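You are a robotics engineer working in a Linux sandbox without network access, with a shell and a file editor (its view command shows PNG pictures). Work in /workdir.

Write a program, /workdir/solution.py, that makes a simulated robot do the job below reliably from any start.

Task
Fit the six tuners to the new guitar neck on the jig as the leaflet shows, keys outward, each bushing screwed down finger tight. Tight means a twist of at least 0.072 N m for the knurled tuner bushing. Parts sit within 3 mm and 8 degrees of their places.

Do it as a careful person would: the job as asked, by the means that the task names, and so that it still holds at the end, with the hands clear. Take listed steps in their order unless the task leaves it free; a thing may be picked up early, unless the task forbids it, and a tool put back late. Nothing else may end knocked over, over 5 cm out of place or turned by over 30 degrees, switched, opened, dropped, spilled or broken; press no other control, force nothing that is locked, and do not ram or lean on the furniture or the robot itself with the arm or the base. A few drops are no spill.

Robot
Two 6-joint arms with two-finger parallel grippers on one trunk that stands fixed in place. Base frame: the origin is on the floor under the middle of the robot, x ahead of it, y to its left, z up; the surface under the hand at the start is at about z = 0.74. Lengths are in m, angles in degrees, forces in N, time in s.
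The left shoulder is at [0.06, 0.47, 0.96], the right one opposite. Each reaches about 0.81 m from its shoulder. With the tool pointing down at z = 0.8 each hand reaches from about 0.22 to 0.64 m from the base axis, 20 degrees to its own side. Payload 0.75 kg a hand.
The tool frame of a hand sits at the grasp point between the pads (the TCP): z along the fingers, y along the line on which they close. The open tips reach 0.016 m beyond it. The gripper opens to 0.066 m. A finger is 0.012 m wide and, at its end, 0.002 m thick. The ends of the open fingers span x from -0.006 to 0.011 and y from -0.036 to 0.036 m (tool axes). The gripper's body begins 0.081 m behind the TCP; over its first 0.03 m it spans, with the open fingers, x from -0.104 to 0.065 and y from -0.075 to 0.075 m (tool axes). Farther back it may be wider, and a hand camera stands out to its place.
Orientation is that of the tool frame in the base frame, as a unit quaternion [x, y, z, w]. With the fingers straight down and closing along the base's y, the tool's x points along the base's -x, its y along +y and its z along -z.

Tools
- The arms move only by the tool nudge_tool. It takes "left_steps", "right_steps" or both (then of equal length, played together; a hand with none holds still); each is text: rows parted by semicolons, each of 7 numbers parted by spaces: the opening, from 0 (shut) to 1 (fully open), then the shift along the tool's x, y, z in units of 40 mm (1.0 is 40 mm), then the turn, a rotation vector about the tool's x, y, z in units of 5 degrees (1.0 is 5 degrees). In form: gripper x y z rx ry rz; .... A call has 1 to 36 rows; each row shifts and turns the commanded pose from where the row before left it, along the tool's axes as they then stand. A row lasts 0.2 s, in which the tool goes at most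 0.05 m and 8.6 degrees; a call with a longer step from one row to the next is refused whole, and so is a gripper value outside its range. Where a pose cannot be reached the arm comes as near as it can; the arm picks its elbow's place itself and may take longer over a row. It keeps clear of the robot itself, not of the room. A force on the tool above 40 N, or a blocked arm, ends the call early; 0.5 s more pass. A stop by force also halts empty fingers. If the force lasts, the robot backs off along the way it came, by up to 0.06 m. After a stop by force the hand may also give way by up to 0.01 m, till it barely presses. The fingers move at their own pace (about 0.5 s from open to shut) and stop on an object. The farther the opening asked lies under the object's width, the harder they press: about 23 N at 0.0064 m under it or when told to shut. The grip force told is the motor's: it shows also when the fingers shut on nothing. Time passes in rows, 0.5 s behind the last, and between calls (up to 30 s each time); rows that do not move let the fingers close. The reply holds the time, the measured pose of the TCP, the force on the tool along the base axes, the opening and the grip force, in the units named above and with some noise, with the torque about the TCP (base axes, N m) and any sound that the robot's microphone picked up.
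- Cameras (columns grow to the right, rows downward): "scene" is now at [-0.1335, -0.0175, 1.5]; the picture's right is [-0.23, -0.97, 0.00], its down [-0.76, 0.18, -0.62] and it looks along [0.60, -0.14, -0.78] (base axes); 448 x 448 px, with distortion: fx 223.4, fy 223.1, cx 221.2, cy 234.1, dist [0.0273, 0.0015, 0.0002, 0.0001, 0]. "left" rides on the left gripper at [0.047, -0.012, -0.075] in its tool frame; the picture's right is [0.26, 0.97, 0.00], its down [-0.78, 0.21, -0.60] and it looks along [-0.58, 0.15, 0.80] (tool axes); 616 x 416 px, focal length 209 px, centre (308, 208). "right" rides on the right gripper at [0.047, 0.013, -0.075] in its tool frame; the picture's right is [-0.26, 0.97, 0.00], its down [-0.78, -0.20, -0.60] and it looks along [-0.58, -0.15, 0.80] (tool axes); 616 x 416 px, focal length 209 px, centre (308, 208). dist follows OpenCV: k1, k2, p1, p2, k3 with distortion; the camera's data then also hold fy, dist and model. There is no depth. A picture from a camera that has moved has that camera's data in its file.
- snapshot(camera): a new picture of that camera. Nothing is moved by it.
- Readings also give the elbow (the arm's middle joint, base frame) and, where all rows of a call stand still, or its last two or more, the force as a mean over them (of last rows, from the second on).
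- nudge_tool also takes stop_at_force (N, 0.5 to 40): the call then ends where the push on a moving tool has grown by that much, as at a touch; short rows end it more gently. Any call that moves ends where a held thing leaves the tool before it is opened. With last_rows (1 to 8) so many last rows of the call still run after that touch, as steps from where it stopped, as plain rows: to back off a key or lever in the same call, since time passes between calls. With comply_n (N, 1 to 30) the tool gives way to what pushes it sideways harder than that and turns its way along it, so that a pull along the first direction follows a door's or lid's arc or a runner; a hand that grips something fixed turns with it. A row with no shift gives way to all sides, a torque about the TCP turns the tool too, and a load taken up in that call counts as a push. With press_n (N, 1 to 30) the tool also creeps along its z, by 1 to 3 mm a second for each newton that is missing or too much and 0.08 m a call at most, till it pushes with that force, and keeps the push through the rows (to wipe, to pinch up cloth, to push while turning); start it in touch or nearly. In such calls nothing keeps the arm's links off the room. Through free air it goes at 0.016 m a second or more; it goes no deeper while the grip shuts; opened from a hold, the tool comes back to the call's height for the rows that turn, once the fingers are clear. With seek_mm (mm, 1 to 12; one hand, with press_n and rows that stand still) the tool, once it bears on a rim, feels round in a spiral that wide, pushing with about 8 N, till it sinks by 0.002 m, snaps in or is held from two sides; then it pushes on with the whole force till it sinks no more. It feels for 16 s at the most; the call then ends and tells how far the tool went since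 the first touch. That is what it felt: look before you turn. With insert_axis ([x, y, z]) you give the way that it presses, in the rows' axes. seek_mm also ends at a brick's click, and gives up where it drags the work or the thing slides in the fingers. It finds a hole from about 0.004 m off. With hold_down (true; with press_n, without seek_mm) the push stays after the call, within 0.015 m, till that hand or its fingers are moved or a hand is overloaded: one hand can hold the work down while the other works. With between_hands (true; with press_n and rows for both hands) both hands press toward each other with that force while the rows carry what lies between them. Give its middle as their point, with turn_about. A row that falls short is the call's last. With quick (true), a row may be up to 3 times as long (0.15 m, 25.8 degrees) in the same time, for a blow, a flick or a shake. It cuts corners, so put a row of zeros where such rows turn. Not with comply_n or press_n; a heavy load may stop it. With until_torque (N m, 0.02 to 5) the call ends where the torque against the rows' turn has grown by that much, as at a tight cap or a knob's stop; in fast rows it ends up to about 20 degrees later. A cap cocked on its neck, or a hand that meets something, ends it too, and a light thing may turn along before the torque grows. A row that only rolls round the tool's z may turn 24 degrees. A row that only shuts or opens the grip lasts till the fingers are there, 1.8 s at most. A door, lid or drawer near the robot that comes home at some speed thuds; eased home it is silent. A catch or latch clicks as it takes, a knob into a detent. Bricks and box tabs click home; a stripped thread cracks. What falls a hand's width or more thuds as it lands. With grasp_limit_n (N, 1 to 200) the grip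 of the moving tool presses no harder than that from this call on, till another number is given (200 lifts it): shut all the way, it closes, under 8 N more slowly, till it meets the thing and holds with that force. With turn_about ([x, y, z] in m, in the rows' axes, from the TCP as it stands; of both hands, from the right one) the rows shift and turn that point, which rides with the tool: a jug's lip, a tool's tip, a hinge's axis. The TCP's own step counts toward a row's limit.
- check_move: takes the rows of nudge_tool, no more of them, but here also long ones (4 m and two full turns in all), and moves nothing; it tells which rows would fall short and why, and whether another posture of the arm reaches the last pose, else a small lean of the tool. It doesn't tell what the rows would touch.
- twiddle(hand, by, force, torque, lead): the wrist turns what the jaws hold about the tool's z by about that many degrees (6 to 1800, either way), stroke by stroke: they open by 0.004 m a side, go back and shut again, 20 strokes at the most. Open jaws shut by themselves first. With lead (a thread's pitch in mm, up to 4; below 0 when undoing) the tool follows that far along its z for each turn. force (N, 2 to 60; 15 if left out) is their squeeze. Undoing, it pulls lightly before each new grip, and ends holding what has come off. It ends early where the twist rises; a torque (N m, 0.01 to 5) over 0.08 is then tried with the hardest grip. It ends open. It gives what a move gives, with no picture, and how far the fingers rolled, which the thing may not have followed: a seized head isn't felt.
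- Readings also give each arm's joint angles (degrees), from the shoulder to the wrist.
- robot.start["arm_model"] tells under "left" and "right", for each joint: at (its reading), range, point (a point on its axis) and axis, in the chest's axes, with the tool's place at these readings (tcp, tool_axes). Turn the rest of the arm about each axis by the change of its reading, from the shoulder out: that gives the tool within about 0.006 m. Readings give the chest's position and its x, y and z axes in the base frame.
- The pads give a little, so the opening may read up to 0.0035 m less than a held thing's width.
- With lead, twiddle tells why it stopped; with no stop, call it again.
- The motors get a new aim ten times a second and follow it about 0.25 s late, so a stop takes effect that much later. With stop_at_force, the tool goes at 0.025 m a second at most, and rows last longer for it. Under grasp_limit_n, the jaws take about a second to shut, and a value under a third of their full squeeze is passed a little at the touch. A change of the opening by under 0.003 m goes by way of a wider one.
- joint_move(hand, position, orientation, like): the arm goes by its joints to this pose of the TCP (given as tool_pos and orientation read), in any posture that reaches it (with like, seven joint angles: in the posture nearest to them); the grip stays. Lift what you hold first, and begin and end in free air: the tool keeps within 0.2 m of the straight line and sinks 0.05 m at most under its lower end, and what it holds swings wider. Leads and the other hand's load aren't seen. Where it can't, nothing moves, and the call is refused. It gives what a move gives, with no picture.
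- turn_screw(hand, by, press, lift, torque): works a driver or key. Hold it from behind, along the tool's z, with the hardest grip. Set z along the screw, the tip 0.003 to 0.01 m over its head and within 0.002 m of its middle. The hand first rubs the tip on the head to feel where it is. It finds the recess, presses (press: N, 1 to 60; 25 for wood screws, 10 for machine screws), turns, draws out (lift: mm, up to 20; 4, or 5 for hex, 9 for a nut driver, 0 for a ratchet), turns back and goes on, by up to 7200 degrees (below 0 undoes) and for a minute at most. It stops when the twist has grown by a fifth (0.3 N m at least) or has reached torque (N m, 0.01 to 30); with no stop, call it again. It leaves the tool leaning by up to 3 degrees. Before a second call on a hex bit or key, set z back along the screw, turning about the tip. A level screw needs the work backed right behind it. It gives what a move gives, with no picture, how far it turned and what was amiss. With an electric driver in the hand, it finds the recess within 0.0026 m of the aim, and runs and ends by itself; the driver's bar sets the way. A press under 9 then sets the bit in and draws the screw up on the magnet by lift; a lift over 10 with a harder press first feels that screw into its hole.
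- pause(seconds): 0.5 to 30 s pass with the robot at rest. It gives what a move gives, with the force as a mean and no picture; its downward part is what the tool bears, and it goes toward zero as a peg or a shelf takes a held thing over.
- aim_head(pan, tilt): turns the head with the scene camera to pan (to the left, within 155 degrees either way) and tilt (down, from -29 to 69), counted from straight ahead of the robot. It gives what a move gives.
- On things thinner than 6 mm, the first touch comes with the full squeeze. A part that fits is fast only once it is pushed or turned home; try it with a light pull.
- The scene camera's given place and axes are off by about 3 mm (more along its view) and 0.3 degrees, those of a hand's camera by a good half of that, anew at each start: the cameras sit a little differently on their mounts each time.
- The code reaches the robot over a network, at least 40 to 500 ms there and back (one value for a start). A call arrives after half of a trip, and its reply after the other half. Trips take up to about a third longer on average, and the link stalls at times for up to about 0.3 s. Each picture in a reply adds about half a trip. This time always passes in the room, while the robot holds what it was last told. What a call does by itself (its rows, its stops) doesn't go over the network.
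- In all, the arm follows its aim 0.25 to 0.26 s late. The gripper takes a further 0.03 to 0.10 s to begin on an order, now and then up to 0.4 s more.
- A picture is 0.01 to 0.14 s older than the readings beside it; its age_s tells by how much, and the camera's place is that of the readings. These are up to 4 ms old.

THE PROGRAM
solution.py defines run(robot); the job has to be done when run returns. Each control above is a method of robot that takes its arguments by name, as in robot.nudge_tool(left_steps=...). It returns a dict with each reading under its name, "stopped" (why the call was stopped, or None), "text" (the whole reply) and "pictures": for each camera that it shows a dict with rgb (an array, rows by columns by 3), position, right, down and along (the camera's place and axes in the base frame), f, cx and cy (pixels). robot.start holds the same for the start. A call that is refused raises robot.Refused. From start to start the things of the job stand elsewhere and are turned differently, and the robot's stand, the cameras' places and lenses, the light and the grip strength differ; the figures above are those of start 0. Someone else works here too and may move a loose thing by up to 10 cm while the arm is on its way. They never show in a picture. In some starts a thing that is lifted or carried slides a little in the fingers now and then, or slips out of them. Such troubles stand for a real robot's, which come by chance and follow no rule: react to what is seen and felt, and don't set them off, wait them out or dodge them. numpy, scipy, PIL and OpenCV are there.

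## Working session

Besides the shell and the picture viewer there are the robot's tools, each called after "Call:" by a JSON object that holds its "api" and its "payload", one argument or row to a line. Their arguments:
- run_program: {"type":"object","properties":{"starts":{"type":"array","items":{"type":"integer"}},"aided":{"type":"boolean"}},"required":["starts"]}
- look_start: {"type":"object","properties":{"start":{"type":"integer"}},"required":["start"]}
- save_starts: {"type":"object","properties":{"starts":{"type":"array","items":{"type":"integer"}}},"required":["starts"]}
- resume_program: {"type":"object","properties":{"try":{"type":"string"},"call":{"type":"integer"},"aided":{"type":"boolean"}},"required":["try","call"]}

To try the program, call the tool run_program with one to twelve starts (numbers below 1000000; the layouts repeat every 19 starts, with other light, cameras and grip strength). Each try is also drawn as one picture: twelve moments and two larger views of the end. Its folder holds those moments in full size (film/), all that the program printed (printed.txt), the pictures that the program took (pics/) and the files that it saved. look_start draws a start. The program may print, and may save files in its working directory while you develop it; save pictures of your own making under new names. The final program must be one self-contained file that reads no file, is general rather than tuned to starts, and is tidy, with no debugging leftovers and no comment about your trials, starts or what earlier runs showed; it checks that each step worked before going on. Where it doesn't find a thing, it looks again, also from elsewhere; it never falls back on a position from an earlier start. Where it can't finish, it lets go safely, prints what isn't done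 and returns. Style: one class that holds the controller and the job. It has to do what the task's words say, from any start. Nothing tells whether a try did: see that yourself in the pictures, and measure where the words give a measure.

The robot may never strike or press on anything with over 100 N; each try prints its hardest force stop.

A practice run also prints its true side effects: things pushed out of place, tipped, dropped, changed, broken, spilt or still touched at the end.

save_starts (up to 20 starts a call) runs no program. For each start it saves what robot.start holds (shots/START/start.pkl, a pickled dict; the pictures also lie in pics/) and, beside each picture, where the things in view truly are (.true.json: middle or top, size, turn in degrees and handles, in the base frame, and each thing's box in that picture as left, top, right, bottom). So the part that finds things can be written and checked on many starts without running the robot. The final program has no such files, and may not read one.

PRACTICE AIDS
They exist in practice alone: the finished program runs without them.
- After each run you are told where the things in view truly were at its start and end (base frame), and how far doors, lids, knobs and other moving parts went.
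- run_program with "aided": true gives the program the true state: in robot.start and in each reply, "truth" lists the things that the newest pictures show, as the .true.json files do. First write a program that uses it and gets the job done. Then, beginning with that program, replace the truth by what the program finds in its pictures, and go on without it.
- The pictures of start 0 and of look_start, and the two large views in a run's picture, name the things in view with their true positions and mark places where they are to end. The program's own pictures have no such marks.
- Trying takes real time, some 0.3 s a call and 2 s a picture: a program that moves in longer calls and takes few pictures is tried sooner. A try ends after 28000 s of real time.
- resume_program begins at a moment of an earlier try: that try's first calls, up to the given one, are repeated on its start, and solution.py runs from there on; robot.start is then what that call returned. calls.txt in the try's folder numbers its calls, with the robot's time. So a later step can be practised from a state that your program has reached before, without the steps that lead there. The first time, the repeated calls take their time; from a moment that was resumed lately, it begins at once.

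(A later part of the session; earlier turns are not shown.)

```bash
cd /workdir; cat src/a_base.py src/b_shapes.py
```

```text
"""Fits six tuners to a guitar neck on its jig and screws their bushings down.

The arms are soft and their readings are some degrees off, so the program measures
everything with the hand cameras: the jig, the parts board and the neck serve as
landmarks from which each arm is calibrated as it works. Poses are 4 x 4 matrices in
the base frame, in metres and radians; the shapes of things are given in millimetres.
"""
from contextlib import suppress
from functools import cache
from itertools import islice
from operator import itemgetter
from types import SimpleNamespace as Record

import cv2
import numpy as np
from scipy.sparse import csr_matrix

MM = 0.001
DEG = np.pi / 180
UP = np.array([0.0, 0.0, 1.0])
TABLE = 0.74
SAFE_HEIGHT = 0.825
HANDS = ("left", "right")
FIRST, SECOND = itemgetter(0), itemgetter(1)


# ---------------------------------------------------------------- poses

def turn(vector):
    """The rotation matrix of a rotation vector, or of each of many."""
    vector = np.asarray(vector, float)
    if vector.ndim == 1:
        return cv2.Rodrigues(vector)[0]
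    cross = np.cross(np.eye(3), vector[..., None, :])
    angle = np.linalg.norm(vector, axis=-1)[..., None, None] / np.pi
    return np.eye(3) + np.sinc(angle) * cross + np.sinc(angle / 2) ** 2 / 2 * cross @ cross


def quaternion(rotation):
    vector = turn_vector(rotation)
    angle = np.linalg.norm(vector)
    return np.r_[vector * np.sinc(angle / (2 * np.pi)) / 2, np.cos(angle / 2)]


def turn_vector(rotation):
    """The rotation vector of a rotation matrix."""
    skew = rotation - rotation.T
    sine = np.array([skew[2, 1], skew[0, 2], skew[1, 0]]) / 2
    cosine = (np.trace(rotation) - 1) / 2
    if cosine < -0.99:
        return cv2.Rodrigues(np.ascontiguousarray(rotation))[0].ravel()
    return sine / np.sinc(np.arctan2(np.linalg.norm(sine), cosine) / np.pi)


def about(axis, angle):
    """Rotations about axis 0, 1 or 2, for one angle or an array of them."""
    angle = np.asarray(angle, float)
    result = np.zeros(angle.shape + (3, 3))
    a, b = (axis + 1) % 3, (axis + 2) % 3
    result[..., axis, axis] = 1
    result[..., a, a] = result[..., b, b] = np.cos(angle)
    result[..., b, a] = np.sin(angle)
    result[..., a, b] = -np.sin(angle)
    return result


def frame(rotation=np.eye(3), origin=(0, 0, 0)):
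    rotation, origin = np.asarray(rotation, float), np.asarray(origin, float)
    pose = np.zeros(np.broadcast_shapes(rotation.shape[:-2], origin.shape[:-1]) + (4, 4))
    pose[..., :3, :3], pose[..., :3, 3], pose[..., 3, 3] = rotation, origin, 1
    return pose


def inverse(pose):
    return np.linalg.inv(pose)


def carry(pose, points):
    """Points given in a frame (or in several), as seen from outside it."""
    points = np.asarray(points, float)
    if points.ndim == 1:
        return pose[..., :3, :3] @ points + pose[..., :3, 3]
    return points @ np.swapaxes(pose[..., :3, :3], -1, -2) + pose[..., None, :3, 3]


def shifted(pose, shift):
    return frame(pose[..., :3, :3], pose[..., :3, 3] + shift)


def stepped(pose, step):
    """A pose shifted by step[:3] and turned about its own origin by step[3:]."""
    return frame(turn(step[3:]) @ pose[:3, :3], pose[:3, 3] + step[:3])


def step_to(pose, goal):
    return np.r_[goal[:3, 3] - pose[:3, 3], turn_vector(goal[:3, :3] @ pose[:3, :3].T)]


def lever(arm):
    """Turns a step about one point into the same step about another, an arm's length away."""
    matrix = np.eye(6)
    matrix[:3, 3:] = [[0, arm[2], -arm[1]], [-arm[2], 0, arm[0]], [arm[1], -arm[0], 0]]
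    return matrix


def swung(pose, vector, pivot):
    """A pose turned by a rotation vector about a point."""
    rotation = turn(vector)
    return frame(rotation @ pose[:3, :3], pivot + rotation @ (pose[:3, 3] - pivot))


def spun_like(pose, other):
    """A pose turned about its own z, so as to be as like another as it can."""
    between = pose[:3, :3].T @ other[:3, :3]
    return pose @ frame(about(2, np.arctan2(between[1, 0] - between[0, 1], between[0, 0] + between[1, 1])))


def leaning(heading, lean):
    """The tool's axes with its fingers leaning toward a heading, the camera beneath."""
    return about(2, heading) @ about(1, np.pi - np.asarray(lean))


def upward(tool):
    """The steepest way up that keeps a thing midway between the fingers."""
    return unit(UP - tool[:3, 1] * tool[2, 1])


def tilt(pose):
    return np.arccos(np.clip(pose[..., 2, 2], -1, 1))


def wrap(angle):
    return (angle + np.pi) % (2 * np.pi) - np.pi


def unit(vectors):
    return vectors / (np.linalg.norm(vectors, axis=-1, keepdims=True) + 1e-12)


def distance(a, b):
    return np.linalg.norm(np.asarray(a) - b, axis=-1)


def clear_of(points, places, radius):
    """Which points lie, seen from above, beyond a radius of all the places."""
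    x, y = np.moveaxis(points[..., :2], -1, 0).astype(np.float32)
    clear = np.ones(x.shape, bool)
    for place in np.float32(places):
        clear &= (x - place[0]) ** 2 + (y - place[1]) ** 2 > radius ** 2
    return clear


def lattice(*axes):
    """All combinations of the given values, one to a row."""
    return np.stack(np.meshgrid(*axes, indexing="ij"), -1).reshape(-1, len(axes))


# ---------------------------------------------------------------- arms

SHOULDER = {"left": np.array([0.06, 0.47, 0.96]), "right": np.array([0.06, -0.47, 0.96])}
JOINT_SIGNS = {"left": np.array([-1, 1, 1, -1, 1, -1]), "right": np.ones(6)}
JOINT_LOW = np.array([-175, -104, 2, -175, -105, -175]) * DEG
JOINT_HIGH = np.array([175, 70, 178, 175, 126, 175]) * DEG
UPPER_ARM = np.array([0.05955, 0, 0.3])
FOREARM = 0.3
HAND_LENGTH = 0.1997
PARKING = np.array([0.25, 0, 0.03])
FULL_OPENING = 0.066
ROW_SHIFT, ROW_TURN, MOST_ROWS = 0.04, 5 * DEG, 36
FINGERTIP = np.array([3.5, 0, 16.25]) * MM


def forward(hand, joints):
    """The tool's pose, and a point on each joint's axis with the axis itself."""
    base = about(2, joints[0])
    elbow = SHOULDER[hand] + base @ about(1, joints[1]) @ UPPER_ARM
    forearm = base @ about(1, joints[1] + joints[2])
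    wrist = elbow + FOREARM * forearm[:, 2]
    rolled = forearm @ about(2, joints[3])
    tool = rolled @ about(1, joints[4]) @ about(2, joints[5])
    points = np.array([SHOULDER[hand], SHOULDER[hand], elbow, wrist, wrist, wrist])
    axes = np.array([UP, base[:, 1], base[:, 1], forearm[:, 2], rolled[:, 1], tool[:, 2]])
    return frame(tool, wrist + HAND_LENGTH * tool[:, 2]), points, axes


def jacobian(hand, joints):
    tool, points, axes = forward(hand, joints)
    return np.hstack([np.cross(axes, tool[:3, 3] - points), axes]).T


def backward(hand, tool):
    """The joint angles for one tool pose or many; not a number where out of reach."""
    wrist = tool[..., :3, 3] - HAND_LENGTH * tool[..., :3, 2] - SHOULDER[hand]
    heading = np.arctan2(wrist[..., 1], wrist[..., 0])
    upper, crank = np.linalg.norm(UPPER_ARM), np.arctan2(UPPER_ARM[0], UPPER_ARM[2])
    cosine = ((wrist ** 2).sum(-1) - upper ** 2 - FOREARM ** 2) / (2 * upper * FOREARM)
    bend = np.arccos(np.where(abs(cosine) < 1, cosine, np.nan))
    shoulder = (np.arctan2(np.hypot(wrist[..., 0], wrist[..., 1]), wrist[..., 2]) - crank
                - np.arctan2(FOREARM * np.sin(bend), upper + FOREARM * np.cos(bend)))
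    forearm = about(2, heading) @ about(1, shoulder + bend + crank)
    rest = np.swapaxes(forearm, -1, -2) @ tool[..., :3, :3]
    return np.stack([heading, shoulder, bend + crank,
                     np.arctan2(rest[..., 1, 2], rest[..., 0, 2]), tilt(rest),
                     np.arctan2(rest[..., 2, 1], -rest[..., 2, 0])], -1)


def leeway(joints):
    """How far a posture is from the limits, a straight elbow and a straight wrist."""
    low = np.array([-100, -60, 37, -100, 13, -165]) * DEG
    high = np.array([100, 69.5, 140, 100, 118, 165]) * DEG
    return np.nan_to_num(np.minimum(joints - low, high - joints).min(-1), nan=-1)


def in_rows(hand, start, goal, pace=1.0):
    """Postures from one to another, each within a share of a row's limits from the last."""
    if not np.isfinite(goal - start).all():
        return [goal]
    rates = np.array([jacobian(hand, joints) @ (goal - start) for joints in (start, (start + goal) / 2, goal)])
    shift, swing = np.linalg.norm(rates.reshape(3, 2, 3), axis=2).max(0)
    return list(np.linspace(start, goal, int(max(shift / 0.046, swing / (8 * DEG)) / pace) + 2)[1:])


def weight_torques(hand, joints):
    """Roughly what the arm's own weight asks of each joint, in N m."""
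    tool, points, axes = forward(hand, joints)
    centres = [(points[1] + points[2]) / 2, (points[2] + points[3]) / 2, carry(tool, [0, 0, -0.12])]
    torques = np.zeros(6)
    for centre, weight, count in zip(centres, (12, 12, 9), (2, 3, 5)):
        torques[:count] += (np.cross(centre - points, -weight * UP) * axes).sum(1)[:count]
    return torques


def slack(hand, joints):
    """How far the joints sag from their command, and by how much more or less friction holds them."""
    torques = weight_torques(hand, joints)
    return (np.array([0, 0.34 + 0.077 * torques[1], 0.45, 0, 0.53 * torques[4], 0]) * DEG,
            np.array([0.15, 0.5 + 0.031 * torques[1], 0.4, 0.15, 0.18, 0.15]) * DEG)


def read_joints(reply, hand):
    """The joint angles of a reply, sharpened by its finer reading of the tool's position."""
    joints = np.radians(reply[hand + "_joint angles"])[[0, 1, 3, 4, 5, 6]] * JOINT_SIGNS[hand]
    rates = jacobian(hand, joints)[:3]
    miss = reply[hand + "_tool_pos"] - forward(hand, joints)[0][:3, 3]
    return joints + rates.T @ np.linalg.solve(rates @ rates.T + 0.02 * np.eye(3), miss)


# The errors of an arm: five terms for each joint's reading, then small steps of the base,
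# the links and the flange, a part that holds only near one posture, and the camera's mount.
ARM_SPREAD = np.r_[np.array([1.2, 1.2, 1.2, 3.5, 2.5, 4]) * DEG, [0.006] * 6, [0.005] * 12,
                   [0, 0.0005, 0.001, 0.005, 0.005, 0], [6 * MM] * 3, [0.4 * DEG] * 2,
                   [1 * MM] * 3, [0.3 * DEG] * 2, [0.5 * MM] * 3, [0.15 * DEG] * 3,
                   np.array([2.2, 1.6, 3]) * MM, [0.2 * DEG] * 3] + 1e-6
JOINT_TERMS, FRAME_TERMS, LOCAL_TERMS, MOUNT_TERMS = slice(30), slice(30, 46), slice(40, 46), slice(46, 52)


def error_model(hand, joints, errors):
    """The true joint angles, a further small step of the tool, and the tool's step per error."""
    swing = joints - [0, 0.7, 1.2, 0, 0.9, 0]
    basis = np.array([np.ones(6), swing, np.sin(swing), np.cos(swing) - 1,
                      weight_torques(hand, joints) - [0, 10, 4, 0, 0, 0]])
    true = joints + (basis * errors[JOINT_TERMS].reshape(5, 6)).sum(0)
    tool, points, axes = forward(hand, true)
    rates = np.zeros((len(errors), 6))
    rates[JOINT_TERMS] = (basis[:, :, None] * jacobian(hand, true).T).reshape(30, 6)
    rates[30:33, :3] = np.eye(3)
    rates[33:35] = np.hstack([np.cross(np.eye(3)[:2], tool[:3, 3] - points[0]), np.eye(3)[:2]])
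    rates[35:38, :3] = unit(points[2] - points[1]), axes[3], axes[5]
    rates[38:40, 3:] = tool[:3, :2].T
    rates[LOCAL_TERMS] = np.eye(6)
    return true, errors[FRAME_TERMS] @ rates[FRAME_TERMS], rates.T



def nearness(joints, others):
    """How much of an arm's local errors carries over from one posture to another."""
    return np.exp(-np.sum((joints - others) ** 2) / (30 * DEG) ** 2)

# ---------------------------------------------------------------- shapes

TABLETOP, WOOD, FELT, BLUE, BLACK, ROSEWOOD, PEARL, HOLE, CORK, STEEL, CREAM, BRASS, FINGER = range(13)

# Colours against the grey table: log of red to green, of blue to green, and of brightness.
COLOURS = {TABLETOP: (0, 0, 0), WOOD: (0.2, -0.38, 0.3), FELT: (-0.51, -0.26, -0.32),
           BLUE: (-0.3, 0.45, -0.4), BLACK: (0.13, -0.15, -1.35), ROSEWOOD: (0.22, -0.12, -0.46),
           PEARL: (0.03, -0.08, 0.7), HOLE: (0.2, -0.15, -1.6), CORK: (0.28, -0.45, 0.1)}

# The blend of red, green and blue that falls at the outer edge of a material; where it is
# zero, any change of colour counts.
CONTRAST = np.zeros((13, 3))
CONTRAST[[WOOD, FELT, BLUE]] = (1.4, 0, -1.4), (-1, 0.3, 0), (-1, -0.3, 0.5)
CONTRAST[[BLACK, HOLE, FINGER]] = -0.4
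CONTRAST[PEARL] = 0.4


def ring(radius, corners=16):
    angles = np.arange(corners) * 2 * np.pi / corners
    return radius * np.c_[np.cos(angles), np.sin(angles)]


def oblong(x0, x1, y0, y1):
    (x0, x1), (y0, y1) = sorted((x0, x1)), sorted((y0, y1))
    return np.array([(x0, y0), (x1, y0), (x1, y1), (x0, y1)], float)


def rounded(length, width, radius):
    centres = oblong(-1, 1, -1, 1)[[2, 3, 0, 1]] * [length / 2 - radius, width / 2 - radius]
    arc = ring(radius, 12)
    return np.vstack([centre + arc[np.arange(3 * k, 3 * k + 4) % 12] for k, centre in enumerate(centres)])


def block(outline, low, high, stuff, spacing=2, top=None, pose=np.eye(4), edges="top side foot"):
    """A convex block over an outline (in mm), with points along the edges that can be tracked."""
    count = len(outline)
    lower = np.c_[outline, np.full(count, low)] * MM
    upper = np.c_[outline if top is None else top, np.full(count, high)] * MM
    sides = unit(np.cross(np.roll(lower, -1, 0) - lower, upper - lower))
    samples = [np.zeros((0, 12))]
    for k in range(count):
        after = (k + 1) % count
        for kind, start, end, other in (("top", upper[k], upper[after], UP),
                                        ("foot", lower[k], lower[after], -UP),
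                                        ("side", lower[k], upper[k], sides[k - 1])):
            if kind in edges:
                number = max(1, round(distance(start, end) / (spacing * MM)))
                points = start + ((np.arange(number) + 0.5) / number)[:, None] * (end - start)
                samples.append(np.c_[points, np.tile(np.r_[unit(end - start), sides[k], other], (number, 1))])
    samples = np.vstack(samples).reshape(-1, 4, 3) @ pose[:3, :3].T
    samples[:, 0] += pose[:3, 3]
    normals = np.vstack([sides, UP, -UP]) @ pose[:3, :3].T
    offsets = np.r_[(sides * lower).sum(1), high * MM, -low * MM] + normals @ pose[:3, 3]
    return Record(samples=samples, normals=normals, offsets=offsets, stuff=stuff,
                  corners=carry(pose, np.vstack([lower, upper])), flat=high - low < 0.2)


def patch(outline, height, stuff, spacing=2):
    """A mark that lies flat on a surface."""
    return block(outline, height - 0.05, height + 0.05, stuff, spacing, edges="top")


def shape(*blocks):
    samples = np.vstack([b.samples for b in blocks])
    solid = [b for b in blocks if not b.flat]
    return Record(blocks=solid, patches=[b for b in blocks if b.flat],
                  points=samples[:, 0], tangents=samples[:, 1], faces=samples[:, 2:],
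                  stuff=np.concatenate([np.full(len(b.samples), b.stuff) for b in blocks]),
                  flat=np.concatenate([np.full(len(b.samples), b.flat) for b in blocks]),
                  normals=np.vstack([b.normals for b in solid]),
                  offsets=np.concatenate([b.offsets for b in solid]),
                  firsts=np.cumsum([0] + [len(b.offsets) for b in solid[:-1]]),
                  corners=np.vstack([b.corners for b in solid]), outlines={})


def cast(body, eye, points):
    """Where the rays from an eye through points first meet a shape (1 is at the point), and on what."""
    rates = (points - eye) @ body.normals.T
    ways = (body.offsets - body.normals @ eye) / np.where(rates == 0, 1e-12, rates)
    enter = np.maximum.reduceat(np.where(rates < 0, ways, -np.inf), body.firsts, axis=1)
    leave = np.minimum.reduceat(np.where(rates < 0, np.inf, ways), body.firsts, axis=1)
    enter = np.where((enter < leave) & (enter > 0), enter, np.inf)
    first = enter.min(1)
    stuff = np.array([b.stuff for b in body.blocks])[enter.argmin(1)]
    return first, np.where(np.isfinite(first), stuff, TABLETOP)


def outline(body, eye):
    """The edge points of a shape that show from an eye (all in the shape's frame)."""
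    sight = eye - body.points
    facing = (body.faces * sight[:, None]).sum(2) > 0
    rim = facing[:, 0] != facing[:, 1]
    sharp = (body.faces[:, 0] * body.faces[:, 1]).sum(1) < 0.6
    index = np.flatnonzero(np.where(body.flat, facing[:, 1], rim | (facing.all(1) & sharp)))
    first = cast(body, eye, body.points[index])[0]
    index = index[(1 - first) * np.linalg.norm(sight[index], axis=1) < 0.3 * MM]
    points, stuff, flat = body.points[index], body.stuff[index], body.flat[index]
    outward = unit(np.cross(body.tangents[index], sight[index]))
    away = np.where(flat[:, None], body.faces[index, 0], body.faces[index].sum(1))
    outward *= np.sign((outward * away).sum(1))[:, None]
    border = flat | (cast(body, eye, points + 0.4 * MM * outward)[1] != stuff)
    edges = Record(points=points, tangents=body.tangents[index], outward=outward, stuff=stuff, border=border)
    return some(edges, border | (stuff != FINGER))


def some(edges, chosen):
    return Record(**{name: values[chosen] for name, values in vars(edges).items()})


# The jig's frame lies on the table under its middle, with y toward the pockets.
JIG_TOP, POCKET_WALL = 21, 3.4
POCKETS = [(side * 24, 257 - 42 * row) for side in (1, -1) for row in range(3)]


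def jig_shape():
    blocks = [block(oblong(-49.3, 49.3, -314.3, 314.3), 0, JIG_TOP, WOOD, 6, edges="top")]
    for x, y in POCKETS:
        out = np.sign(x)
        walls = [oblong(-13.5, 13.5, end * 11.5, end * 14.5) for end in (-1, 1)]
        walls += [oblong(out * 10.5, out * 13.5, end * 5.6, end * 11.5) for end in (-1, 1)]
        walls += [oblong(-out * 10.5, -out * 13.5, -11.5, 11.5)]
        blocks += [block(wall + (x, y), JIG_TOP, JIG_TOP + POCKET_WALL, BLUE, 3, edges="top foot") for wall in walls]
    blocks += [block(oblong(side * 28.5, side * 40.5, -306, -266), JIG_TOP, 37, CORK, edges="") for side in (-1, 1)]
    return shape(*blocks, block(oblong(-28.5, 28.5, -306, -266), JIG_TOP, 27, CORK, edges=""))


BOARD_TOP = 12
PEGS = lattice((-105, -64), (-52, 0, 52))


def board_shape():
    return shape(block(oblong(-135, 135, -90, 90), 0, BOARD_TOP, WOOD, edges=""),
                 patch(oblong(-129.7, 129.7, -84.7, 84.7), BOARD_TOP, FELT, 4),
                 *[block(ring(3, 8) + peg, BOARD_TOP, BOARD_TOP + 6, WOOD, edges="") for peg in PEGS])


# The neck's frame lies between the two holes nearest its tip, level with its back.
NECK_REST, HEAD_TOP, FRETBOARD_TOP = 27, 18.8, 25


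def neck_shape():
    half = np.array([(21.4, -126.8), (36.9, -103.8), (41, 33.4), (30, 41.7)])
    frets = -132 - 630 * (1 - 2 ** (-np.arange(22) / 12))
    blocks = [block(np.vstack([half, (0, 47.6), half[::-1] * (-1, 1)]), 4, HEAD_TOP, BLACK, 4, edges="top"),
              block([(27.7, -588), (21.4, -132), (-21.4, -132), (-27.7, -588)], 0, FRETBOARD_TOP, ROSEWOOD, 6, edges="top"),
              block(oblong(-21.4, 21.4, -132, -126.8), 4, 26.5, PEARL, 4, edges="top"),
              patch(np.array([(5.6, 27), (0, 37), (-5.6, 27), (0, 17)]), HEAD_TOP, PEARL)]
    blocks += [patch(ring(5.1, 10) + (x, y - POCKETS[0][1]), HEAD_TOP, HOLE, 4) for x, y in POCKETS]
    blocks += [patch(oblong(-18, 18, y - 0.9, y + 0.9), FRETBOARD_TOP, PEARL, 12) for y in frets[1:]]
    blocks += [patch(ring(3.3, 8) + (0, frets[k - 1:k + 1].mean()), FRETBOARD_TOP, PEARL, 4) for k in (3, 5, 7, 9, 15, 17, 19)]
    return shape(*blocks)


# A tuner stands on the middle of its housing, with x toward the key and z up the post.
HOUSING_TOP, POST_TOP = 11, 40.6


def tuner_shape():
    along_key = frame([[0, 0, 1], [1, 0, 0], [0, 1, 0]], [0, 0, 6 * MM])
    return shape(block(rounded(19.6, 21.7, 3.5), 0.6, HOUSING_TOP, STEEL, 2.5),
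                 block(ring(4.1, 12), HOUSING_TOP, 17, STEEL, 3, edges="side"),
                 block(ring(2.5, 12), 17, POST_TOP, STEEL, 2.5, edges="top side"),
                 block(ring(1.3, 8), 10, 23, STEEL, 3, pose=along_key, edges="side"),
                 block(rounded(13.8, 18.7, 5.4) + (30, 0), 4.8, 7.6, CREAM, 2.5, edges="top foot"))


# A bushing stands on the end of its sleeve, with z toward its knurled head.
SLEEVE_TOP, BUSHING_TOP = 8.2, 15


def bushing_shape():
    return shape(block(ring(4.1), 0, SLEEVE_TOP, BRASS, edges="foot side"),
                 block(ring(8, 24), SLEEVE_TOP, SLEEVE_TOP + 1, BRASS, edges="foot"),
                 block(ring(7.4, 24), SLEEVE_TOP + 1, BUSHING_TOP, BRASS, edges="top side"),
                 patch(ring(3, 12), BUSHING_TOP, HOLE),
                 block(ring(3.1, 12), -0.05, 0.05, HOLE, edges="top", pose=frame(about(0, np.pi))))


def finger_shape(opening):
    """Both fingers in the tool's frame, at an opening in metres."""
    blocks = []
    for side in (-1, 1):
        def section(x0, x1, inner, outer):
            return oblong(x0, x1, side * (opening / MM / 2 + inner), side * (opening / MM / 2 + outer))
        middle, shoulder = section(-18.3, 17.7, 4.8, 22.1), section(-25, 26, 4.8, 27)
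        blocks += [block(middle, -30, 16.25, FINGER, 1.5, section(-1.4, 8.5, 0.07, 1.5), edges="top side"),
                   block(shoulder, -46, -30, FINGER, top=middle, edges=""),
                   block(shoulder, -66, -46, FINGER, edges=""),
                   block(section(-20, 20, 4.8, 28), -81, -66, FINGER, edges="")]
    return shape(*blocks)


def gripper_shape(hand):
    """A hand behind its fingers, in the tool's frame."""
    side = -12.5 if hand == "left" else 12.5
    return shape(block(oblong(-25, 26, -75, 75), -105, -81, FINGER, 8),
                 block(oblong(33, 66, side - 16, side + 16), -97, -61, FINGER, 6),
                 block(oblong(-104, 35, -36, 36), -145, -99, FINGER, 8),
                 block(oblong(-40, 40, -40, 40), -230, -145, FINGER, 12))


def skin(body, spacing):
    """Points all over the blocks of a shape."""
    points = []
    for item in body.blocks:
        corners = item.corners.reshape(2, 2, 2, 3)
        corners = np.stack([corners[:, 0], corners[:, 1, ::-1]], 1)
        counts = [2 + int(np.linalg.norm(np.diff(corners, axis=k), axis=-1).max() / spacing) for k in range(3)]
        shares = lattice(*[np.linspace(0, 1, count) for count in counts])
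        shares = shares[((shares == 0) | (shares == 1)).any(1)]
        points.append(np.einsum("ni,nj,nk,ijkp->np", *np.stack([1 - shares.T, shares.T], -1), corners))
    return np.vstack(points)


GRIPPERS = {hand: gripper_shape(hand) for hand in HANDS}


def arm_blocks(hand, tool, joints):
    """Blocks that enclose an arm, and the pose in which they are given."""
    points = carry(inverse(tool), forward(hand, joints)[1][1:4])
    cube = lattice(*[(-0.04, 0.04)] * 3)
    return GRIPPERS[hand].blocks + finger_shape(FULL_OPENING).blocks + [Record(corners=np.vstack([a + cube, b + cube])) for a, b in zip(points, points[1:])], tool


SHAPES = dict(jig=jig_shape(), board=board_shape(), neck=neck_shape(), tuner=tuner_shape(), bushing=bushing_shape())
SHAPES["head"] = shape(*SHAPES["bushing"].blocks[1:])
SHAPES["post"] = shape(block(ring(2.5, 12), POST_TOP - 8, POST_TOP, STEEL))
SHAPES["stand"] = shape(*[block(oblong(-44, 44, *ends), -NECK_REST, top, WOOD, edges="")
                          for ends, top in (((-565, -20), -14), ((-565, -480), 5), ((-120, -20), 5))])
SHAPES["leaflet"] = shape(*[block(oblong(126 + 10 * k, 400, -200, 400), 0, 30 + 35 * k, PEARL, edges="") for k in range(7)])
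LANDMARKS = ("jig", "board", "neck")


MIDDLE = dict(tuner=np.array([13, 0, 8]) * MM, bushing=np.array([0, 0, 9]) * MM)

# Where the fingers pinch each kind of part, and how thick it is there.
PINCH_POINT = dict(tuner=np.array([0, 0, 28 * MM]), bushing=np.array([0, 0, 11.8 * MM]))
PINCH_WIDTH = dict(tuner=4.8 * MM, bushing=14.2 * MM, neck=44.5 * MM)
GRIP_MARGIN = 14 * MM

# Points on the pads that can take a part, as far aside of and behind the fingertip, with their costs.
PAD_POINTS = dict(tuner=[(0, 7.5, 0), (2.4, 2.8, 0.6), (-2.4, 2.8, 0.6)],
                  bushing=[(0, 3.6, 0), (2.4, 2.8, 0.3), (-2.4, 2.8, 0.3), (3.8, 1.5, 1.2), (-3.8, 1.5, 1.2)])
NECK_BALANCE, NECK_ENDS = np.array([0, -290, 15]) * MM, np.array([(0, 0, 0), (0, -560, 0)]) * MM

# How high each kind of part sits over the jig's plate, and how far the bushing's thread takes it down.
SEAT_HEIGHT = dict(tuner=0, bushing=18)
RIM_HEIGHT = dict(tuner=POCKET_WALL * MM, bushing=(POST_TOP - SEAT_HEIGHT["bushing"]) * MM)
RELEASE_HEIGHT = dict(tuner=0, bushing=7 * MM)
SEAT_SLACK = dict(tuner=2 * MM, bushing=12 * MM)
STOP_ROOM = dict(tuner=36 * MM, bushing=22 * MM)
UNSEEN = dict(tuner=12, bushing=2)
AIM = dict(tuner=0.4 * MM, bushing=0.6 * MM)
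THREAD_LENGTH, THREAD_TURN = 3 * MM, 1110 * DEG

SEARCH_GRID = lattice(np.arange(-0.272, 0.16, 0.0015), np.arange(-0.33, 0.75, 0.0015), [0]).reshape(288, -1, 3)
MAP_CORNER, MAP_SIZE = np.array([0, -0.85]), (1000, 1700)


def cells(points):
    """The cells of the terrain's map that lie under points."""
    indices = np.clip(((points[..., :2] - MAP_CORNER) / MM).astype(np.int32), 0, np.int32(MAP_SIZE) - 1)
    return indices[..., 0], indices[..., 1]


def clearance(kind, poses, heights):
    """How far a part is over a map of heights, for one pose or many."""
    corners = carry(poses, SHAPES[kind].corners)
    return (corners[..., 2] - heights[cells(corners)]).min(-1)


def misplacement(kind, pose, heights):
    """What it takes off a pose's fit that the part would float or sink into things."""
    return max(abs(clearance(kind, pose, heights)) - 3 * MM, 0) / 0.1


def askew(pose):
    """How far a part's axis is from the vertical, be it upright or upside down."""
    return np.minimum(tilt(pose), np.pi - tilt(pose))


def levelled(kind, pose, heights):
    """A nearly level pose of a part, set flat on the surface that lies nearest to its foot."""
    pose = swung(pose, np.cross(pose[:3, 2], UP * np.sign(pose[2, 2])), carry(pose, SHAPES[kind].corners.mean(0)))
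    corners = carry(pose, SHAPES[kind].corners)
    drops = heights[cells(corners)] - corners[:, 2].min()
    return shifted(pose, drops[abs(drops).argmin()] * UP)


@cache
def hand_points(hand, opening):
    """Points on a hand that must stay clear of things, and by how much."""
    fingers = skin(finger_shape(opening), 5 * MM)
    fingers = fingers[(fingers[:, 2] > -25 * MM) | (abs(fingers[:, 0]) > 17 * MM)]
    points = np.vstack([fingers[(fingers[:, 2] > -25 * MM) | (np.arange(len(fingers)) % 3 == 0)], GRIPPERS[hand].points])
    return points, np.clip((FINGERTIP[2] - points[:, 2]) / 15, 0, 4 * MM)


def pinch(kind, heading, lean, aside, depth):
    """Tool poses in a part's frame that lay a point of the pads on its pinch point."""
    pad_point = FINGERTIP + np.stack([aside, 0 * aside, -depth], -1) * MM
    return frame(leaning(heading, lean), PINCH_POINT[kind]) @ frame(origin=-pad_point)


def grasp_set(kind):
    """Tool poses in a part's frame, as grasps by their turns about the part's axis, and their costs."""
    leans = np.array([10, 20, 28, 35, 41, 46, 51, 56, 66, 78, 90, 102, 114, 124, 129, 134, 140, 160])
    lean, index, heading = lattice(np.r_[0, leans, -leans] * DEG, np.arange(len(PAD_POINTS[kind])), np.arange(24) * 15 * DEG).T
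    aside, depth, costs = np.array(PAD_POINTS[kind])[index.astype(int)].T
    poses = pinch(kind, heading, lean, aside, depth)
    if kind == "bushing":
        return Record(poses=poses.reshape(-1, 24, 4, 4), costs=costs[::24])
    tips = hand_points("left", PINCH_WIDTH[kind] + GRIP_MARGIN)[0], hand_points("left", PINCH_WIDTH[kind])[0]
    tips = np.vstack([points[points[:, 2] > -25 * MM] for points in tips])
    tuner = shape(*[SHAPES[kind].blocks[k] for k in (0, 1, 4)])
    free = [np.maximum.reduceat(carry(pose, tips) @ tuner.normals.T - tuner.offsets, tuner.firsts, axis=1).min() > 0.7 * MM
            for pose in poses]
    return Record(poses=poses[free, None], costs=costs[free])


def grounded(kind, poses):
    """Poses of a part, moved so that its lowest point and its middle lie over the origin."""
    corners = carry(poses, SHAPES[kind].corners)
    return shifted(poses, -np.concatenate([corners.mean(-2)[..., :2], corners.min(-2)[..., 2:]], -1))


GRASPS = {kind: grasp_set(kind) for kind in PINCH_POINT}
```

```bash
cd /workdir; cat src/d_sense.py src/e_move.py
```

```text
# ---------------------------------------------------------------- the robot and its job

class Mishap(Exception):
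    """A step that went wrong."""


class Defeat(Exception):
    """One mishap too many."""


SLOTS = dict(left=slice(0, 52), right=slice(52, 104), jig=slice(104, 110), board=slice(110, 116), neck=slice(116, 122))
GOOD_FIT, PART_FIT, FINGER_FIT = 0.42, 0.47, 0.75
SURE_FIT = dict(tuner=0.53, bushing=0.68)
NEAR = (5, 3, 2, 2)
EASY_ROUTE, REGRASP, SLANT = 3.0, 1.5, 0.7
ARC_STEP, SQUEEZE, TIGHT = 5 * DEG, 21, 0.1
FIRST_LOOKS = (("right", "jig", (-70, 130), 0.36, 0), ("right", "jig", (0, 215), 0.2, 50), ("right", "neck", (0, -230), 0.26, -30),
               ("right", "board", (-70, -100), 0.24, 70), ("left", "board", (0, -60), 0.38, 0), ("left", "jig", (0, 215), 0.24, -50),
               ("left", "board", (90, -10), 0.26, 0), ("left", "board", (0, 90), 0.26, 60), ("left", "board", (-100, 20), 0.26, 0),
               ("left", "board", (-30, -90), 0.26, -70))
FIRST_SPREAD = np.diag(np.r_[ARM_SPREAD, ARM_SPREAD, [0] * 18] ** 2)


class TunerFitter:
    def __init__(self, robot):
        self.robot, self.reply = robot, robot.start
        self.generator = np.random.default_rng(0)
        self.state, self.spread = np.zeros(len(FIRST_SPREAD)), FIRST_SPREAD.copy()
        self.surfaces = {name: surface_points(SHAPES[name], self.generator) for name in LANDMARKS}
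        self.origins, self.parts, self.arms, self.neck_laid = {}, [], {}, False
        self.stand, self.search, self.setbacks, self.patience = None, None, 0, 25
        for hand in HANDS:
            joints = read_joints(self.reply, hand)
            mount = inverse(forward(hand, joints)[0]) @ make_view(self.reply["pictures"][hand]).pose
            self.arms[hand] = Record(mount=mount, anchor=joints, aim=joints, bias=np.zeros(6), sure=False, arrivals=0,
                                     opening=FULL_OPENING, held=None, parked=False, watching=False)

    # ------------------------------------------------------------ where things truly are

    def joints(self, hand):
        return read_joints(self.reply, hand)

    def tool_at(self, hand, joints):
        """The true pose of a tool at these readings, and its step per error of the arm."""
        errors = self.state[SLOTS[hand]].copy()
        errors[LOCAL_TERMS] *= nearness(joints, self.arms[hand].anchor)
        true, step, rates = error_model(hand, joints, errors)
        return stepped(forward(hand, true)[0], step), rates

    def tool(self, hand):
        return self.tool_at(hand, self.joints(hand))[0]

    def readings_for(self, hand, tool):
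        """The joint readings at which a tool truly has this pose."""
        joints = backward(hand, tool)
        if np.isnan(joints).any():
            joints = backward(hand, shifted(tool, -0.03 * unit(tool[:3, 3] - SHOULDER[hand])))
        for _ in range(5):
            if not np.isfinite(joints).all():
                break
            joints = joints + np.linalg.solve(jacobian(hand, joints), step_to(self.tool_at(hand, joints)[0], tool))
        return joints

    def pose(self, name):
        return stepped(self.origins[name], self.state[SLOTS[name]])

    def expect(self, name, pose, spread):
        """Forgets where a landmark was and takes it to be at a pose, within a covariance."""
        slot = SLOTS[name]
        self.origins[name], self.state[slot] = pose, 0
        self.spread[slot], self.spread[:, slot] = 0, 0
        self.doubt(name, spread)

    def doubt(self, name, spread):
        """Allows for a landmark having moved."""
        self.spread[SLOTS[name], SLOTS[name]] += spread

    def jostle(self, shift):
        """Allows for the jig having been pushed a little, with all that lies on it."""
        pivot, steps = carry(self.pose("jig"), [0, 0.2, 0]), np.zeros((len(self.state), 6))
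        for name in ("jig", "neck")[:1 + self.neck_laid]:
            steps[SLOTS[name]] = lever(self.pose(name)[:3, 3] - pivot)
        self.spread += steps @ np.diag([shift, shift, 0, 0, 0, shift / 0.35]) ** 2 @ steps.T

    # ------------------------------------------------------------ looking

    def look(self, camera):
        """Takes a picture and learns from it where the camera and the landmarks are."""
        view = self.snapshot(camera)
        self.register(view)
        return view

    def snapshot(self, camera):
        view = make_view(self.robot.snapshot(camera=camera)["pictures"][camera])
        view.camera = camera
        if camera in HANDS:
            view.joints = backward(camera, view.pose @ inverse(self.arms[camera].mount))
            view.fingers, view.held = finger_shape(self.reply[camera + "_width"]), self.arms[camera].held
            self.locate(view)
            paint(view.hidden, view, view.fingers.blocks, view.tool, 1, grow=4)
        for hand in HANDS:
            if hand != camera:
                paint(view.hidden, view, *arm_blocks(hand, self.tool(hand), self.joints(hand)), 1, grow=4)
        return view

    def locate(self, view):
        """Sets a view's pose from the present estimate, with its steps per term of the estimate."""
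        view.steps, view.mount_steps = np.zeros((2, 6, len(self.state)))
        if view.camera == "scene":
            return
        slot = SLOTS[view.camera]
        view.tool, rates = self.tool_at(view.camera, view.joints)
        view.pose = view.tool @ stepped(self.arms[view.camera].mount, self.state[slot][MOUNT_TERMS])
        view.mount_steps[:, slot][:, MOUNT_TERMS] = np.kron(np.eye(2), view.tool[:3, :3])
        view.steps[:, slot] = lever(view.pose[:3, 3] - view.tool[:3, 3]) @ rates
        view.steps += view.mount_steps

    def landmark_steps(self, view, name):
        """How a landmark steps against a camera, about that camera, per term of the estimate."""
        steps = -view.steps
        steps[:, SLOTS[name]] += lever(view.pose[:3, 3] - self.pose(name)[:3, 3])
        return steps

    def cover(self, view, name):
        """The pixels in which other things hide a landmark."""
        hidden = view.hidden.copy()
        for part in self.parts:
            paint(hidden, view, self.bare(part), self.place_of(part), 1, grow=2)
        if name != "neck" and "neck" in self.origins:
            paint(hidden, view, SHAPES["neck"].blocks, self.pose("neck"), 1, grow=3)
        return hidden

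    def register(self, view):
        """Updates the estimate from the fingers and the landmarks in a view."""
        self.drift(view.camera, view.joints)
        view.agreement = {}
        if not view.held:
            fit, *estimate = max((self.track(view, "fingers", self.state, reaches) for reaches in (NEAR, (14, 9, *NEAR))), key=FIRST)
            view.agreement["fingers"] = fit
            if fit > FINGER_FIT:
                self.state, self.spread = estimate
        for name in sorted(self.origins, key=lambda name: -self.showing(view, name)):
            if self.showing(view, name) > 0.03:
                self.register_landmark(view, name)
        self.locate(view)

    def register_landmark(self, view, name):
        """Fits the estimate to a landmark; if it is not where expected, allows for its having moved."""
        state, spread = self.state, self.spread.copy()
        view.cover = self.cover(view, name)
        best = self.track(view, name, self.match(view, name) if self.blur(view, name) > 2.5 else state)
        if best[0] is not None and best[0] < 0.65:
            self.doubt(name, sliding(8, 1.5))
            again = self.track(view, name, self.match(view, name))
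            if again[0] is not None and again[0] > best[0] + 0.1:
                best = again
        if best[0] is not None:
            view.agreement[name] = best[0]
        self.state, self.spread = best[1:] if view.agreement.get(name, 0) > GOOD_FIT else (state, spread)

    def track(self, view, name, guess, reaches=NEAR):
        """How well the edges of a landmark or the fingers can be fitted, and the estimate that follows."""
        before, self.state = self.state, guess
        for reach in reaches:
            self.locate(view)
            if name == "fingers":
                body, pose, hidden, steps = view.fingers, view.tool, 0 * view.hidden, -view.mount_steps
            else:
                body, pose, hidden, steps = SHAPES[name], self.pose(name), view.cover, self.landmark_steps(view, name)
            eye = view.pose[:3, 3]
            found = find_edges(view, outline(body, carry(inverse(pose), eye)), pose, reach, hidden)
            rows = edge_rows(found, eye)
            weighted = rows.T * edge_weights(found, reach)
            information = weighted @ rows
            gain = self.spread @ steps.T @ inverse(np.eye(6) + information @ steps @ self.spread @ steps.T)
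            self.state = before + gain @ (weighted @ found.misses + information @ steps @ (self.state - before))
        after, self.state = self.state, before
        spread = self.spread - gain @ information @ steps @ self.spread
        return agreement(found) if len(found.misses) >= 20 else None, after, (spread + spread.T) / 2

    def match(self, view, name):
        """An estimate, within its doubt, that lays a landmark on its colours and its edges."""
        self.locate(view)
        pose, eye, steps = self.pose(name), view.pose[:3, 3], self.landmark_steps(view, name)
        edges = outline(SHAPES[name], carry(inverse(pose), eye))
        surface, stuff = self.surfaces[name]
        points = carry(pose, np.vstack([edges.points, surface]))
        kinds = np.r_[edge_directions(view, edges, pose), 8 + stuff]
        pixels = project(view, points)
        chosen = np.flatnonzero((abs(pixels - view.centre) < view.centre + 20).all(1))
        chosen = self.generator.permutation(chosen)[:600]
        doubt = steps @ self.spread @ steps.T + 1e-12 * np.eye(6)
        step = hunt([(view, self.maps(view), kinds[chosen], points[chosen])], eye, doubt, self.generator)
        return self.state + self.spread @ steps.T @ np.linalg.solve(doubt, step)

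    def drift(self, hand, joints):
        """Lets the local part of an arm's errors fade as the arm leaves the posture of its last picture."""
        kept = nearness(joints, self.arms[hand].anchor)
        terms = np.arange(len(self.state))[SLOTS[hand]][LOCAL_TERMS]
        self.state[terms] *= kept
        self.spread[terms] *= kept
        self.spread[:, terms] *= kept
        self.spread[terms, terms] += (1.02 - kept ** 2) * ARM_SPREAD[LOCAL_TERMS] ** 2
        self.arms[hand].anchor = joints

    def showing(self, view, name):
        """The share of a landmark's edges that lie in a view."""
        self.locate(view)
        return shows(view, project(view, carry(self.pose(name), SHAPES[name].points))).mean()

    def blur(self, view, name):
        """By how many pixels a landmark may lie off its expected place in a view."""
        self.locate(view)
        points = carry(self.pose(name), self.generator.permutation(SHAPES[name].points))
        arms = points[shows(view, project(view, points))] - view.pose[:3, 3]
        steps = self.landmark_steps(view, name)
        spread = steps @ self.spread @ steps.T
        angles = [np.trace(lever(arm)[:3] @ spread @ lever(arm)[:3].T) / (arm @ arm) for arm in arms[:12]]
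        return view.focal * np.sqrt(np.mean(angles)) if angles else 0

    def grey(self, view):
        """The tones of the bare table in a view."""
        pixels = project(view, lattice(np.arange(0.28, 0.7, 0.008), np.arange(-0.5, 0.5, 0.008), [TABLE]))
        shades = tones(sample(view.image, np.vstack([view.centre, pixels[shows(view, pixels)]])[None])[0])
        middle = np.array([0, 0, np.median(shades[:, 2])])
        for width in (0.2, 0.12, 0.08, 0.06):
            weights = np.exp(-0.5 * (((shades - middle) / (width, width, 0.5)) ** 2).sum(1)) + 1e-9
            middle = weights @ shades / weights.sum()
        return middle

    def maps(self, view):
        """A view's maps of edges in eight directions, followed by those of the materials."""
        if not hasattr(view, "maps"):
            view.maps = np.vstack([2 * edge_maps(view), likeness(view, self.grey(view))])
        return view.maps

    def seek_landmark(self, view, name, guess, shift, twist):
        """Searches a scene view widely for a landmark that lies level."""
        surface, stuff = self.surfaces[name]
        points = carry(guess, surface)
        pivot, spread = points.mean(0), np.diag([*shift, 0, 0, 0, twist]) ** 2
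        step = hunt([(view, self.maps(view), 8 + stuff, points)], pivot, spread, self.generator)
        self.expect(name, shifted(swung(guess, step[3:], pivot), step[:3]), sliding(12, 3))
        view.cover = view.hidden
        fit, self.state, _ = self.track(view, name, self.match(view, name))
        self.expect(name, self.pose(name), sliding(8, 0.8))
        return fit or 0

    def find_landmarks(self):
        view = self.snapshot("scene")
        view.agreement = {}
        for name, middle in (("board", (0.45, 0.2, TABLE)), ("jig", (0.55, -0.2, TABLE)), ("neck", (0.4, 0.1, TABLE + NECK_REST * MM))):
            view.agreement[name] = self.seek_landmark(view, name, frame(origin=middle), (0.07, 0.11), 7 * DEG)
        return view

    # ------------------------------------------------------------ moving

    def order(self, control, **arguments):
        try:
            self.reply = getattr(self.robot, control)(**arguments)
        except self.robot.Refused as refusal:
            raise Mishap(f"the robot refused a move: {refusal}") from refusal
        return self.reply

    def play(self, hand, commands, opening=None, **options):
        """Sends commanded postures as rows, and tells whether they were played to their end."""
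        arm = self.arms[hand]
        if opening is not None:
            arm.opening = min(opening, FULL_OPENING)
        poses = np.array([forward(hand, joints)[0] for joints in [arm.aim, *commands]])
        rows = [" ".join(f"{value:.6f}" for value in (arm.opening / FULL_OPENING, *step[:3, 3] / ROW_SHIFT,
                                                      *turn_vector(step[:3, :3]) / ROW_TURN))
                for step in inverse(poses[:-1]) @ poses[1:]]
        for first in range(0, len(rows), MOST_ROWS):
            reply = self.order("nudge_tool", **{hand + "_steps": ";".join(rows[first:first + MOST_ROWS])}, **options)
            if reply["stopped"] or "short" in reply["text"]:
                self.lose_aim(hand)
                return False
        arm.aim = commands[-1]
        return True

    def lose_aim(self, hand):
        """Guesses the command after a call that has changed it in its own way."""
        arm, joints = self.arms[hand], self.joints(hand)
        arm.aim, arm.sure = joints - slack(hand, joints)[0] - arm.bias, False

    def command(self, hand, joints):
        """Commands a posture by a joint move, which is more exact than rows and makes the command known."""
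        if not np.isfinite(joints).all():
            raise Mishap("a pose is out of reach")
        pose = forward(hand, joints)[0]
        self.order("joint_move", hand=hand, position=pose[:3, 3].tolist(), orientation=quaternion(pose[:3, :3]).tolist(),
                   like=np.insert(joints * JOINT_SIGNS[hand] / DEG, 2, 0).tolist())
        self.arms[hand].aim, self.arms[hand].sure = joints, True
        if self.reply["stopped"]:
            self.lose_aim(hand)

    def jump(self, hand, joints):
        self.command(hand, joints - slack(hand, joints)[0] - self.arms[hand].bias)

    def follow(self, hand, postures, **options):
        """Moves through postures, commanding beyond each by what sag and friction take away."""
        if not np.isfinite(postures).all():
            raise Mishap("a pose is out of reach")
        arm, last, commands = self.arms[hand], self.joints(hand), []
        sag, friction = slack(hand, last)
        lead = (arm.aim - last + sag + arm.bias) / friction
        for joints in postures:
            lead = np.clip(lead + (joints - last) / (0.05 * DEG), -1, 1)
            sag, friction = slack(hand, joints)
            commands += in_rows(hand, (commands or [arm.aim])[-1], joints - sag - arm.bias + lead * friction)
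            last = joints
        return self.play(hand, commands, **options)

    def line(self, hand, start, goal, pace):
        """The postures along a straight line between two tool poses, a pace apart."""
        step = step_to(start, goal)
        count = int(max(np.linalg.norm(step[:3]) / pace, np.linalg.norm(step[3:]) / (6 * DEG))) + 1
        return [self.readings_for(hand, stepped(start, step * (k + 1) / count)) for k in range(count)]

    def glide(self, hand, goal, pace=20 * MM, **options):
        return self.follow(hand, self.line(hand, self.tool(hand), goal, pace), **options)

    def rise(self, hand, height):
        tool = self.tool(hand)
        return self.glide(hand, shifted(tool, height * upward(tool)))

    def grip(self, hand, opening, **options):
        """Moves the fingers alone and waits for them."""
        return self.play(hand, [self.arms[hand].aim] * 2, opening, **options)

    def arrive(self, hand, goal, via=None, **options):
        """Comes down on a pose with every joint running against its friction, and learns from the miss."""
        arm, joints = self.arms[hand], self.readings_for(hand, goal)
        way = self.readings_for(hand, shifted(goal, 7 * MM * upward(goal))) - joints
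        sag, friction = slack(hand, joints)
        way, lead = np.copysign(np.maximum(abs(way), 0.2 * DEG), way), np.copysign(friction, way)
        if via is None:
            self.jump(hand, joints + way + lead)
        else:
            self.follow(hand, via + [joints + way], **options)
        self.jump(hand, joints - lead)
        miss = self.tool(hand)[:3, 3] - goal[:3, 3]
        arm.arrivals += 1
        gain = max(0.9 / arm.arrivals, 0.4) * arm.sure
        arm.bias[:3] += np.clip(gain * np.linalg.solve(jacobian(hand, joints)[:3, :3], miss), -0.6 * DEG, 0.6 * DEG)
        arm.bias = np.clip(arm.bias, -1.5 * DEG, 1.5 * DEG)
        return miss

    def settle(self, hand, goal, tolerance):
        """Arrives at a pose again and again, till it is met closely enough."""
        for attempt in range(5):
            if np.linalg.norm(self.arrive(hand, goal) * (1, 1, 0.4)) < tolerance * (1 + attempt / 4):
                break

    def sink(self, hand, depth):
        """Lowers the command from where the tool is, so that it presses lightly on what it meets."""
        tool = self.tool(hand)
        lower = self.readings_for(hand, shifted(tool, -depth * upward(tool)))
        self.command(hand, self.arms[hand].aim + lower - self.joints(hand))

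    def lowest(self, hand, tool):
        """The height of the lowest point of a hand and of what it holds."""
        held, corners = self.arms[hand].held, [GRIPPERS[hand].corners, finger_shape(self.arms[hand].opening).corners]
        if held:
            corners.append(carry(held.grip, SHAPES[held.kind].corners))
        return carry(tool, np.vstack(corners))[:, 2].min()

    def aloft(self, hand, tool):
        """A tool pose raised, if need be, above everything on the table."""
        return shifted(tool, max(SAFE_HEIGHT - self.lowest(hand, tool), 0) * UP)

    def travel(self, hand, goal, opening=None):
        """Goes up, across and down to a tool pose; the other arm makes way first."""
        other = HANDS[hand == "left"]
        if not self.arms[other].parked and not self.arms[other].watching:
            self.park(other)
        self.arms[hand].parked, self.arms[hand].watching, self.arms[hand].arrivals = False, False, 0
        self.cross(hand, goal, opening)

    def cross(self, hand, goal, opening=None):
        held = self.arms[hand].held
        for _ in range(3):
            if not self.arms[hand].sure:
                self.glide(hand, self.aloft(hand, self.tool(hand)))
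                self.jump(hand, self.joints(hand))
            start = self.tool(hand)
            up, over = self.aloft(hand, start), self.aloft(hand, goal)
            postures = self.line(hand, start, up, 30 * MM)
            for joints in in_rows(hand, postures[-1], self.readings_for(hand, over), 0.85):
                tool = self.tool_at(hand, joints)[0]
                lift = max(SAFE_HEIGHT - self.lowest(hand, tool), 0) / distance(tool[:2, 3], SHOULDER[hand][:2])
                postures.append(joints - [0, lift, 0, 0, 0, 0])
            if self.follow(hand, postures + self.line(hand, over, goal, 20 * MM), opening=opening):
                return
            if held:
                self.check_hold(hand)
        raise Mishap("the way is blocked")

    def park(self, hand):
        self.cross(hand, frame(leaning(0, 0), SHOULDER[hand] + PARKING))
        self.arms[hand].parked, self.arms[hand].watching = True, False

    def holds(self, hand):
        return self.reply[hand + "_width"] > 0.4 * PINCH_WIDTH[self.arms[hand].held.kind]

    def check_hold(self, hand):
        if not self.holds(hand):
            raise Mishap(f"the {self.arms[hand].held.kind} has slipped out")
```

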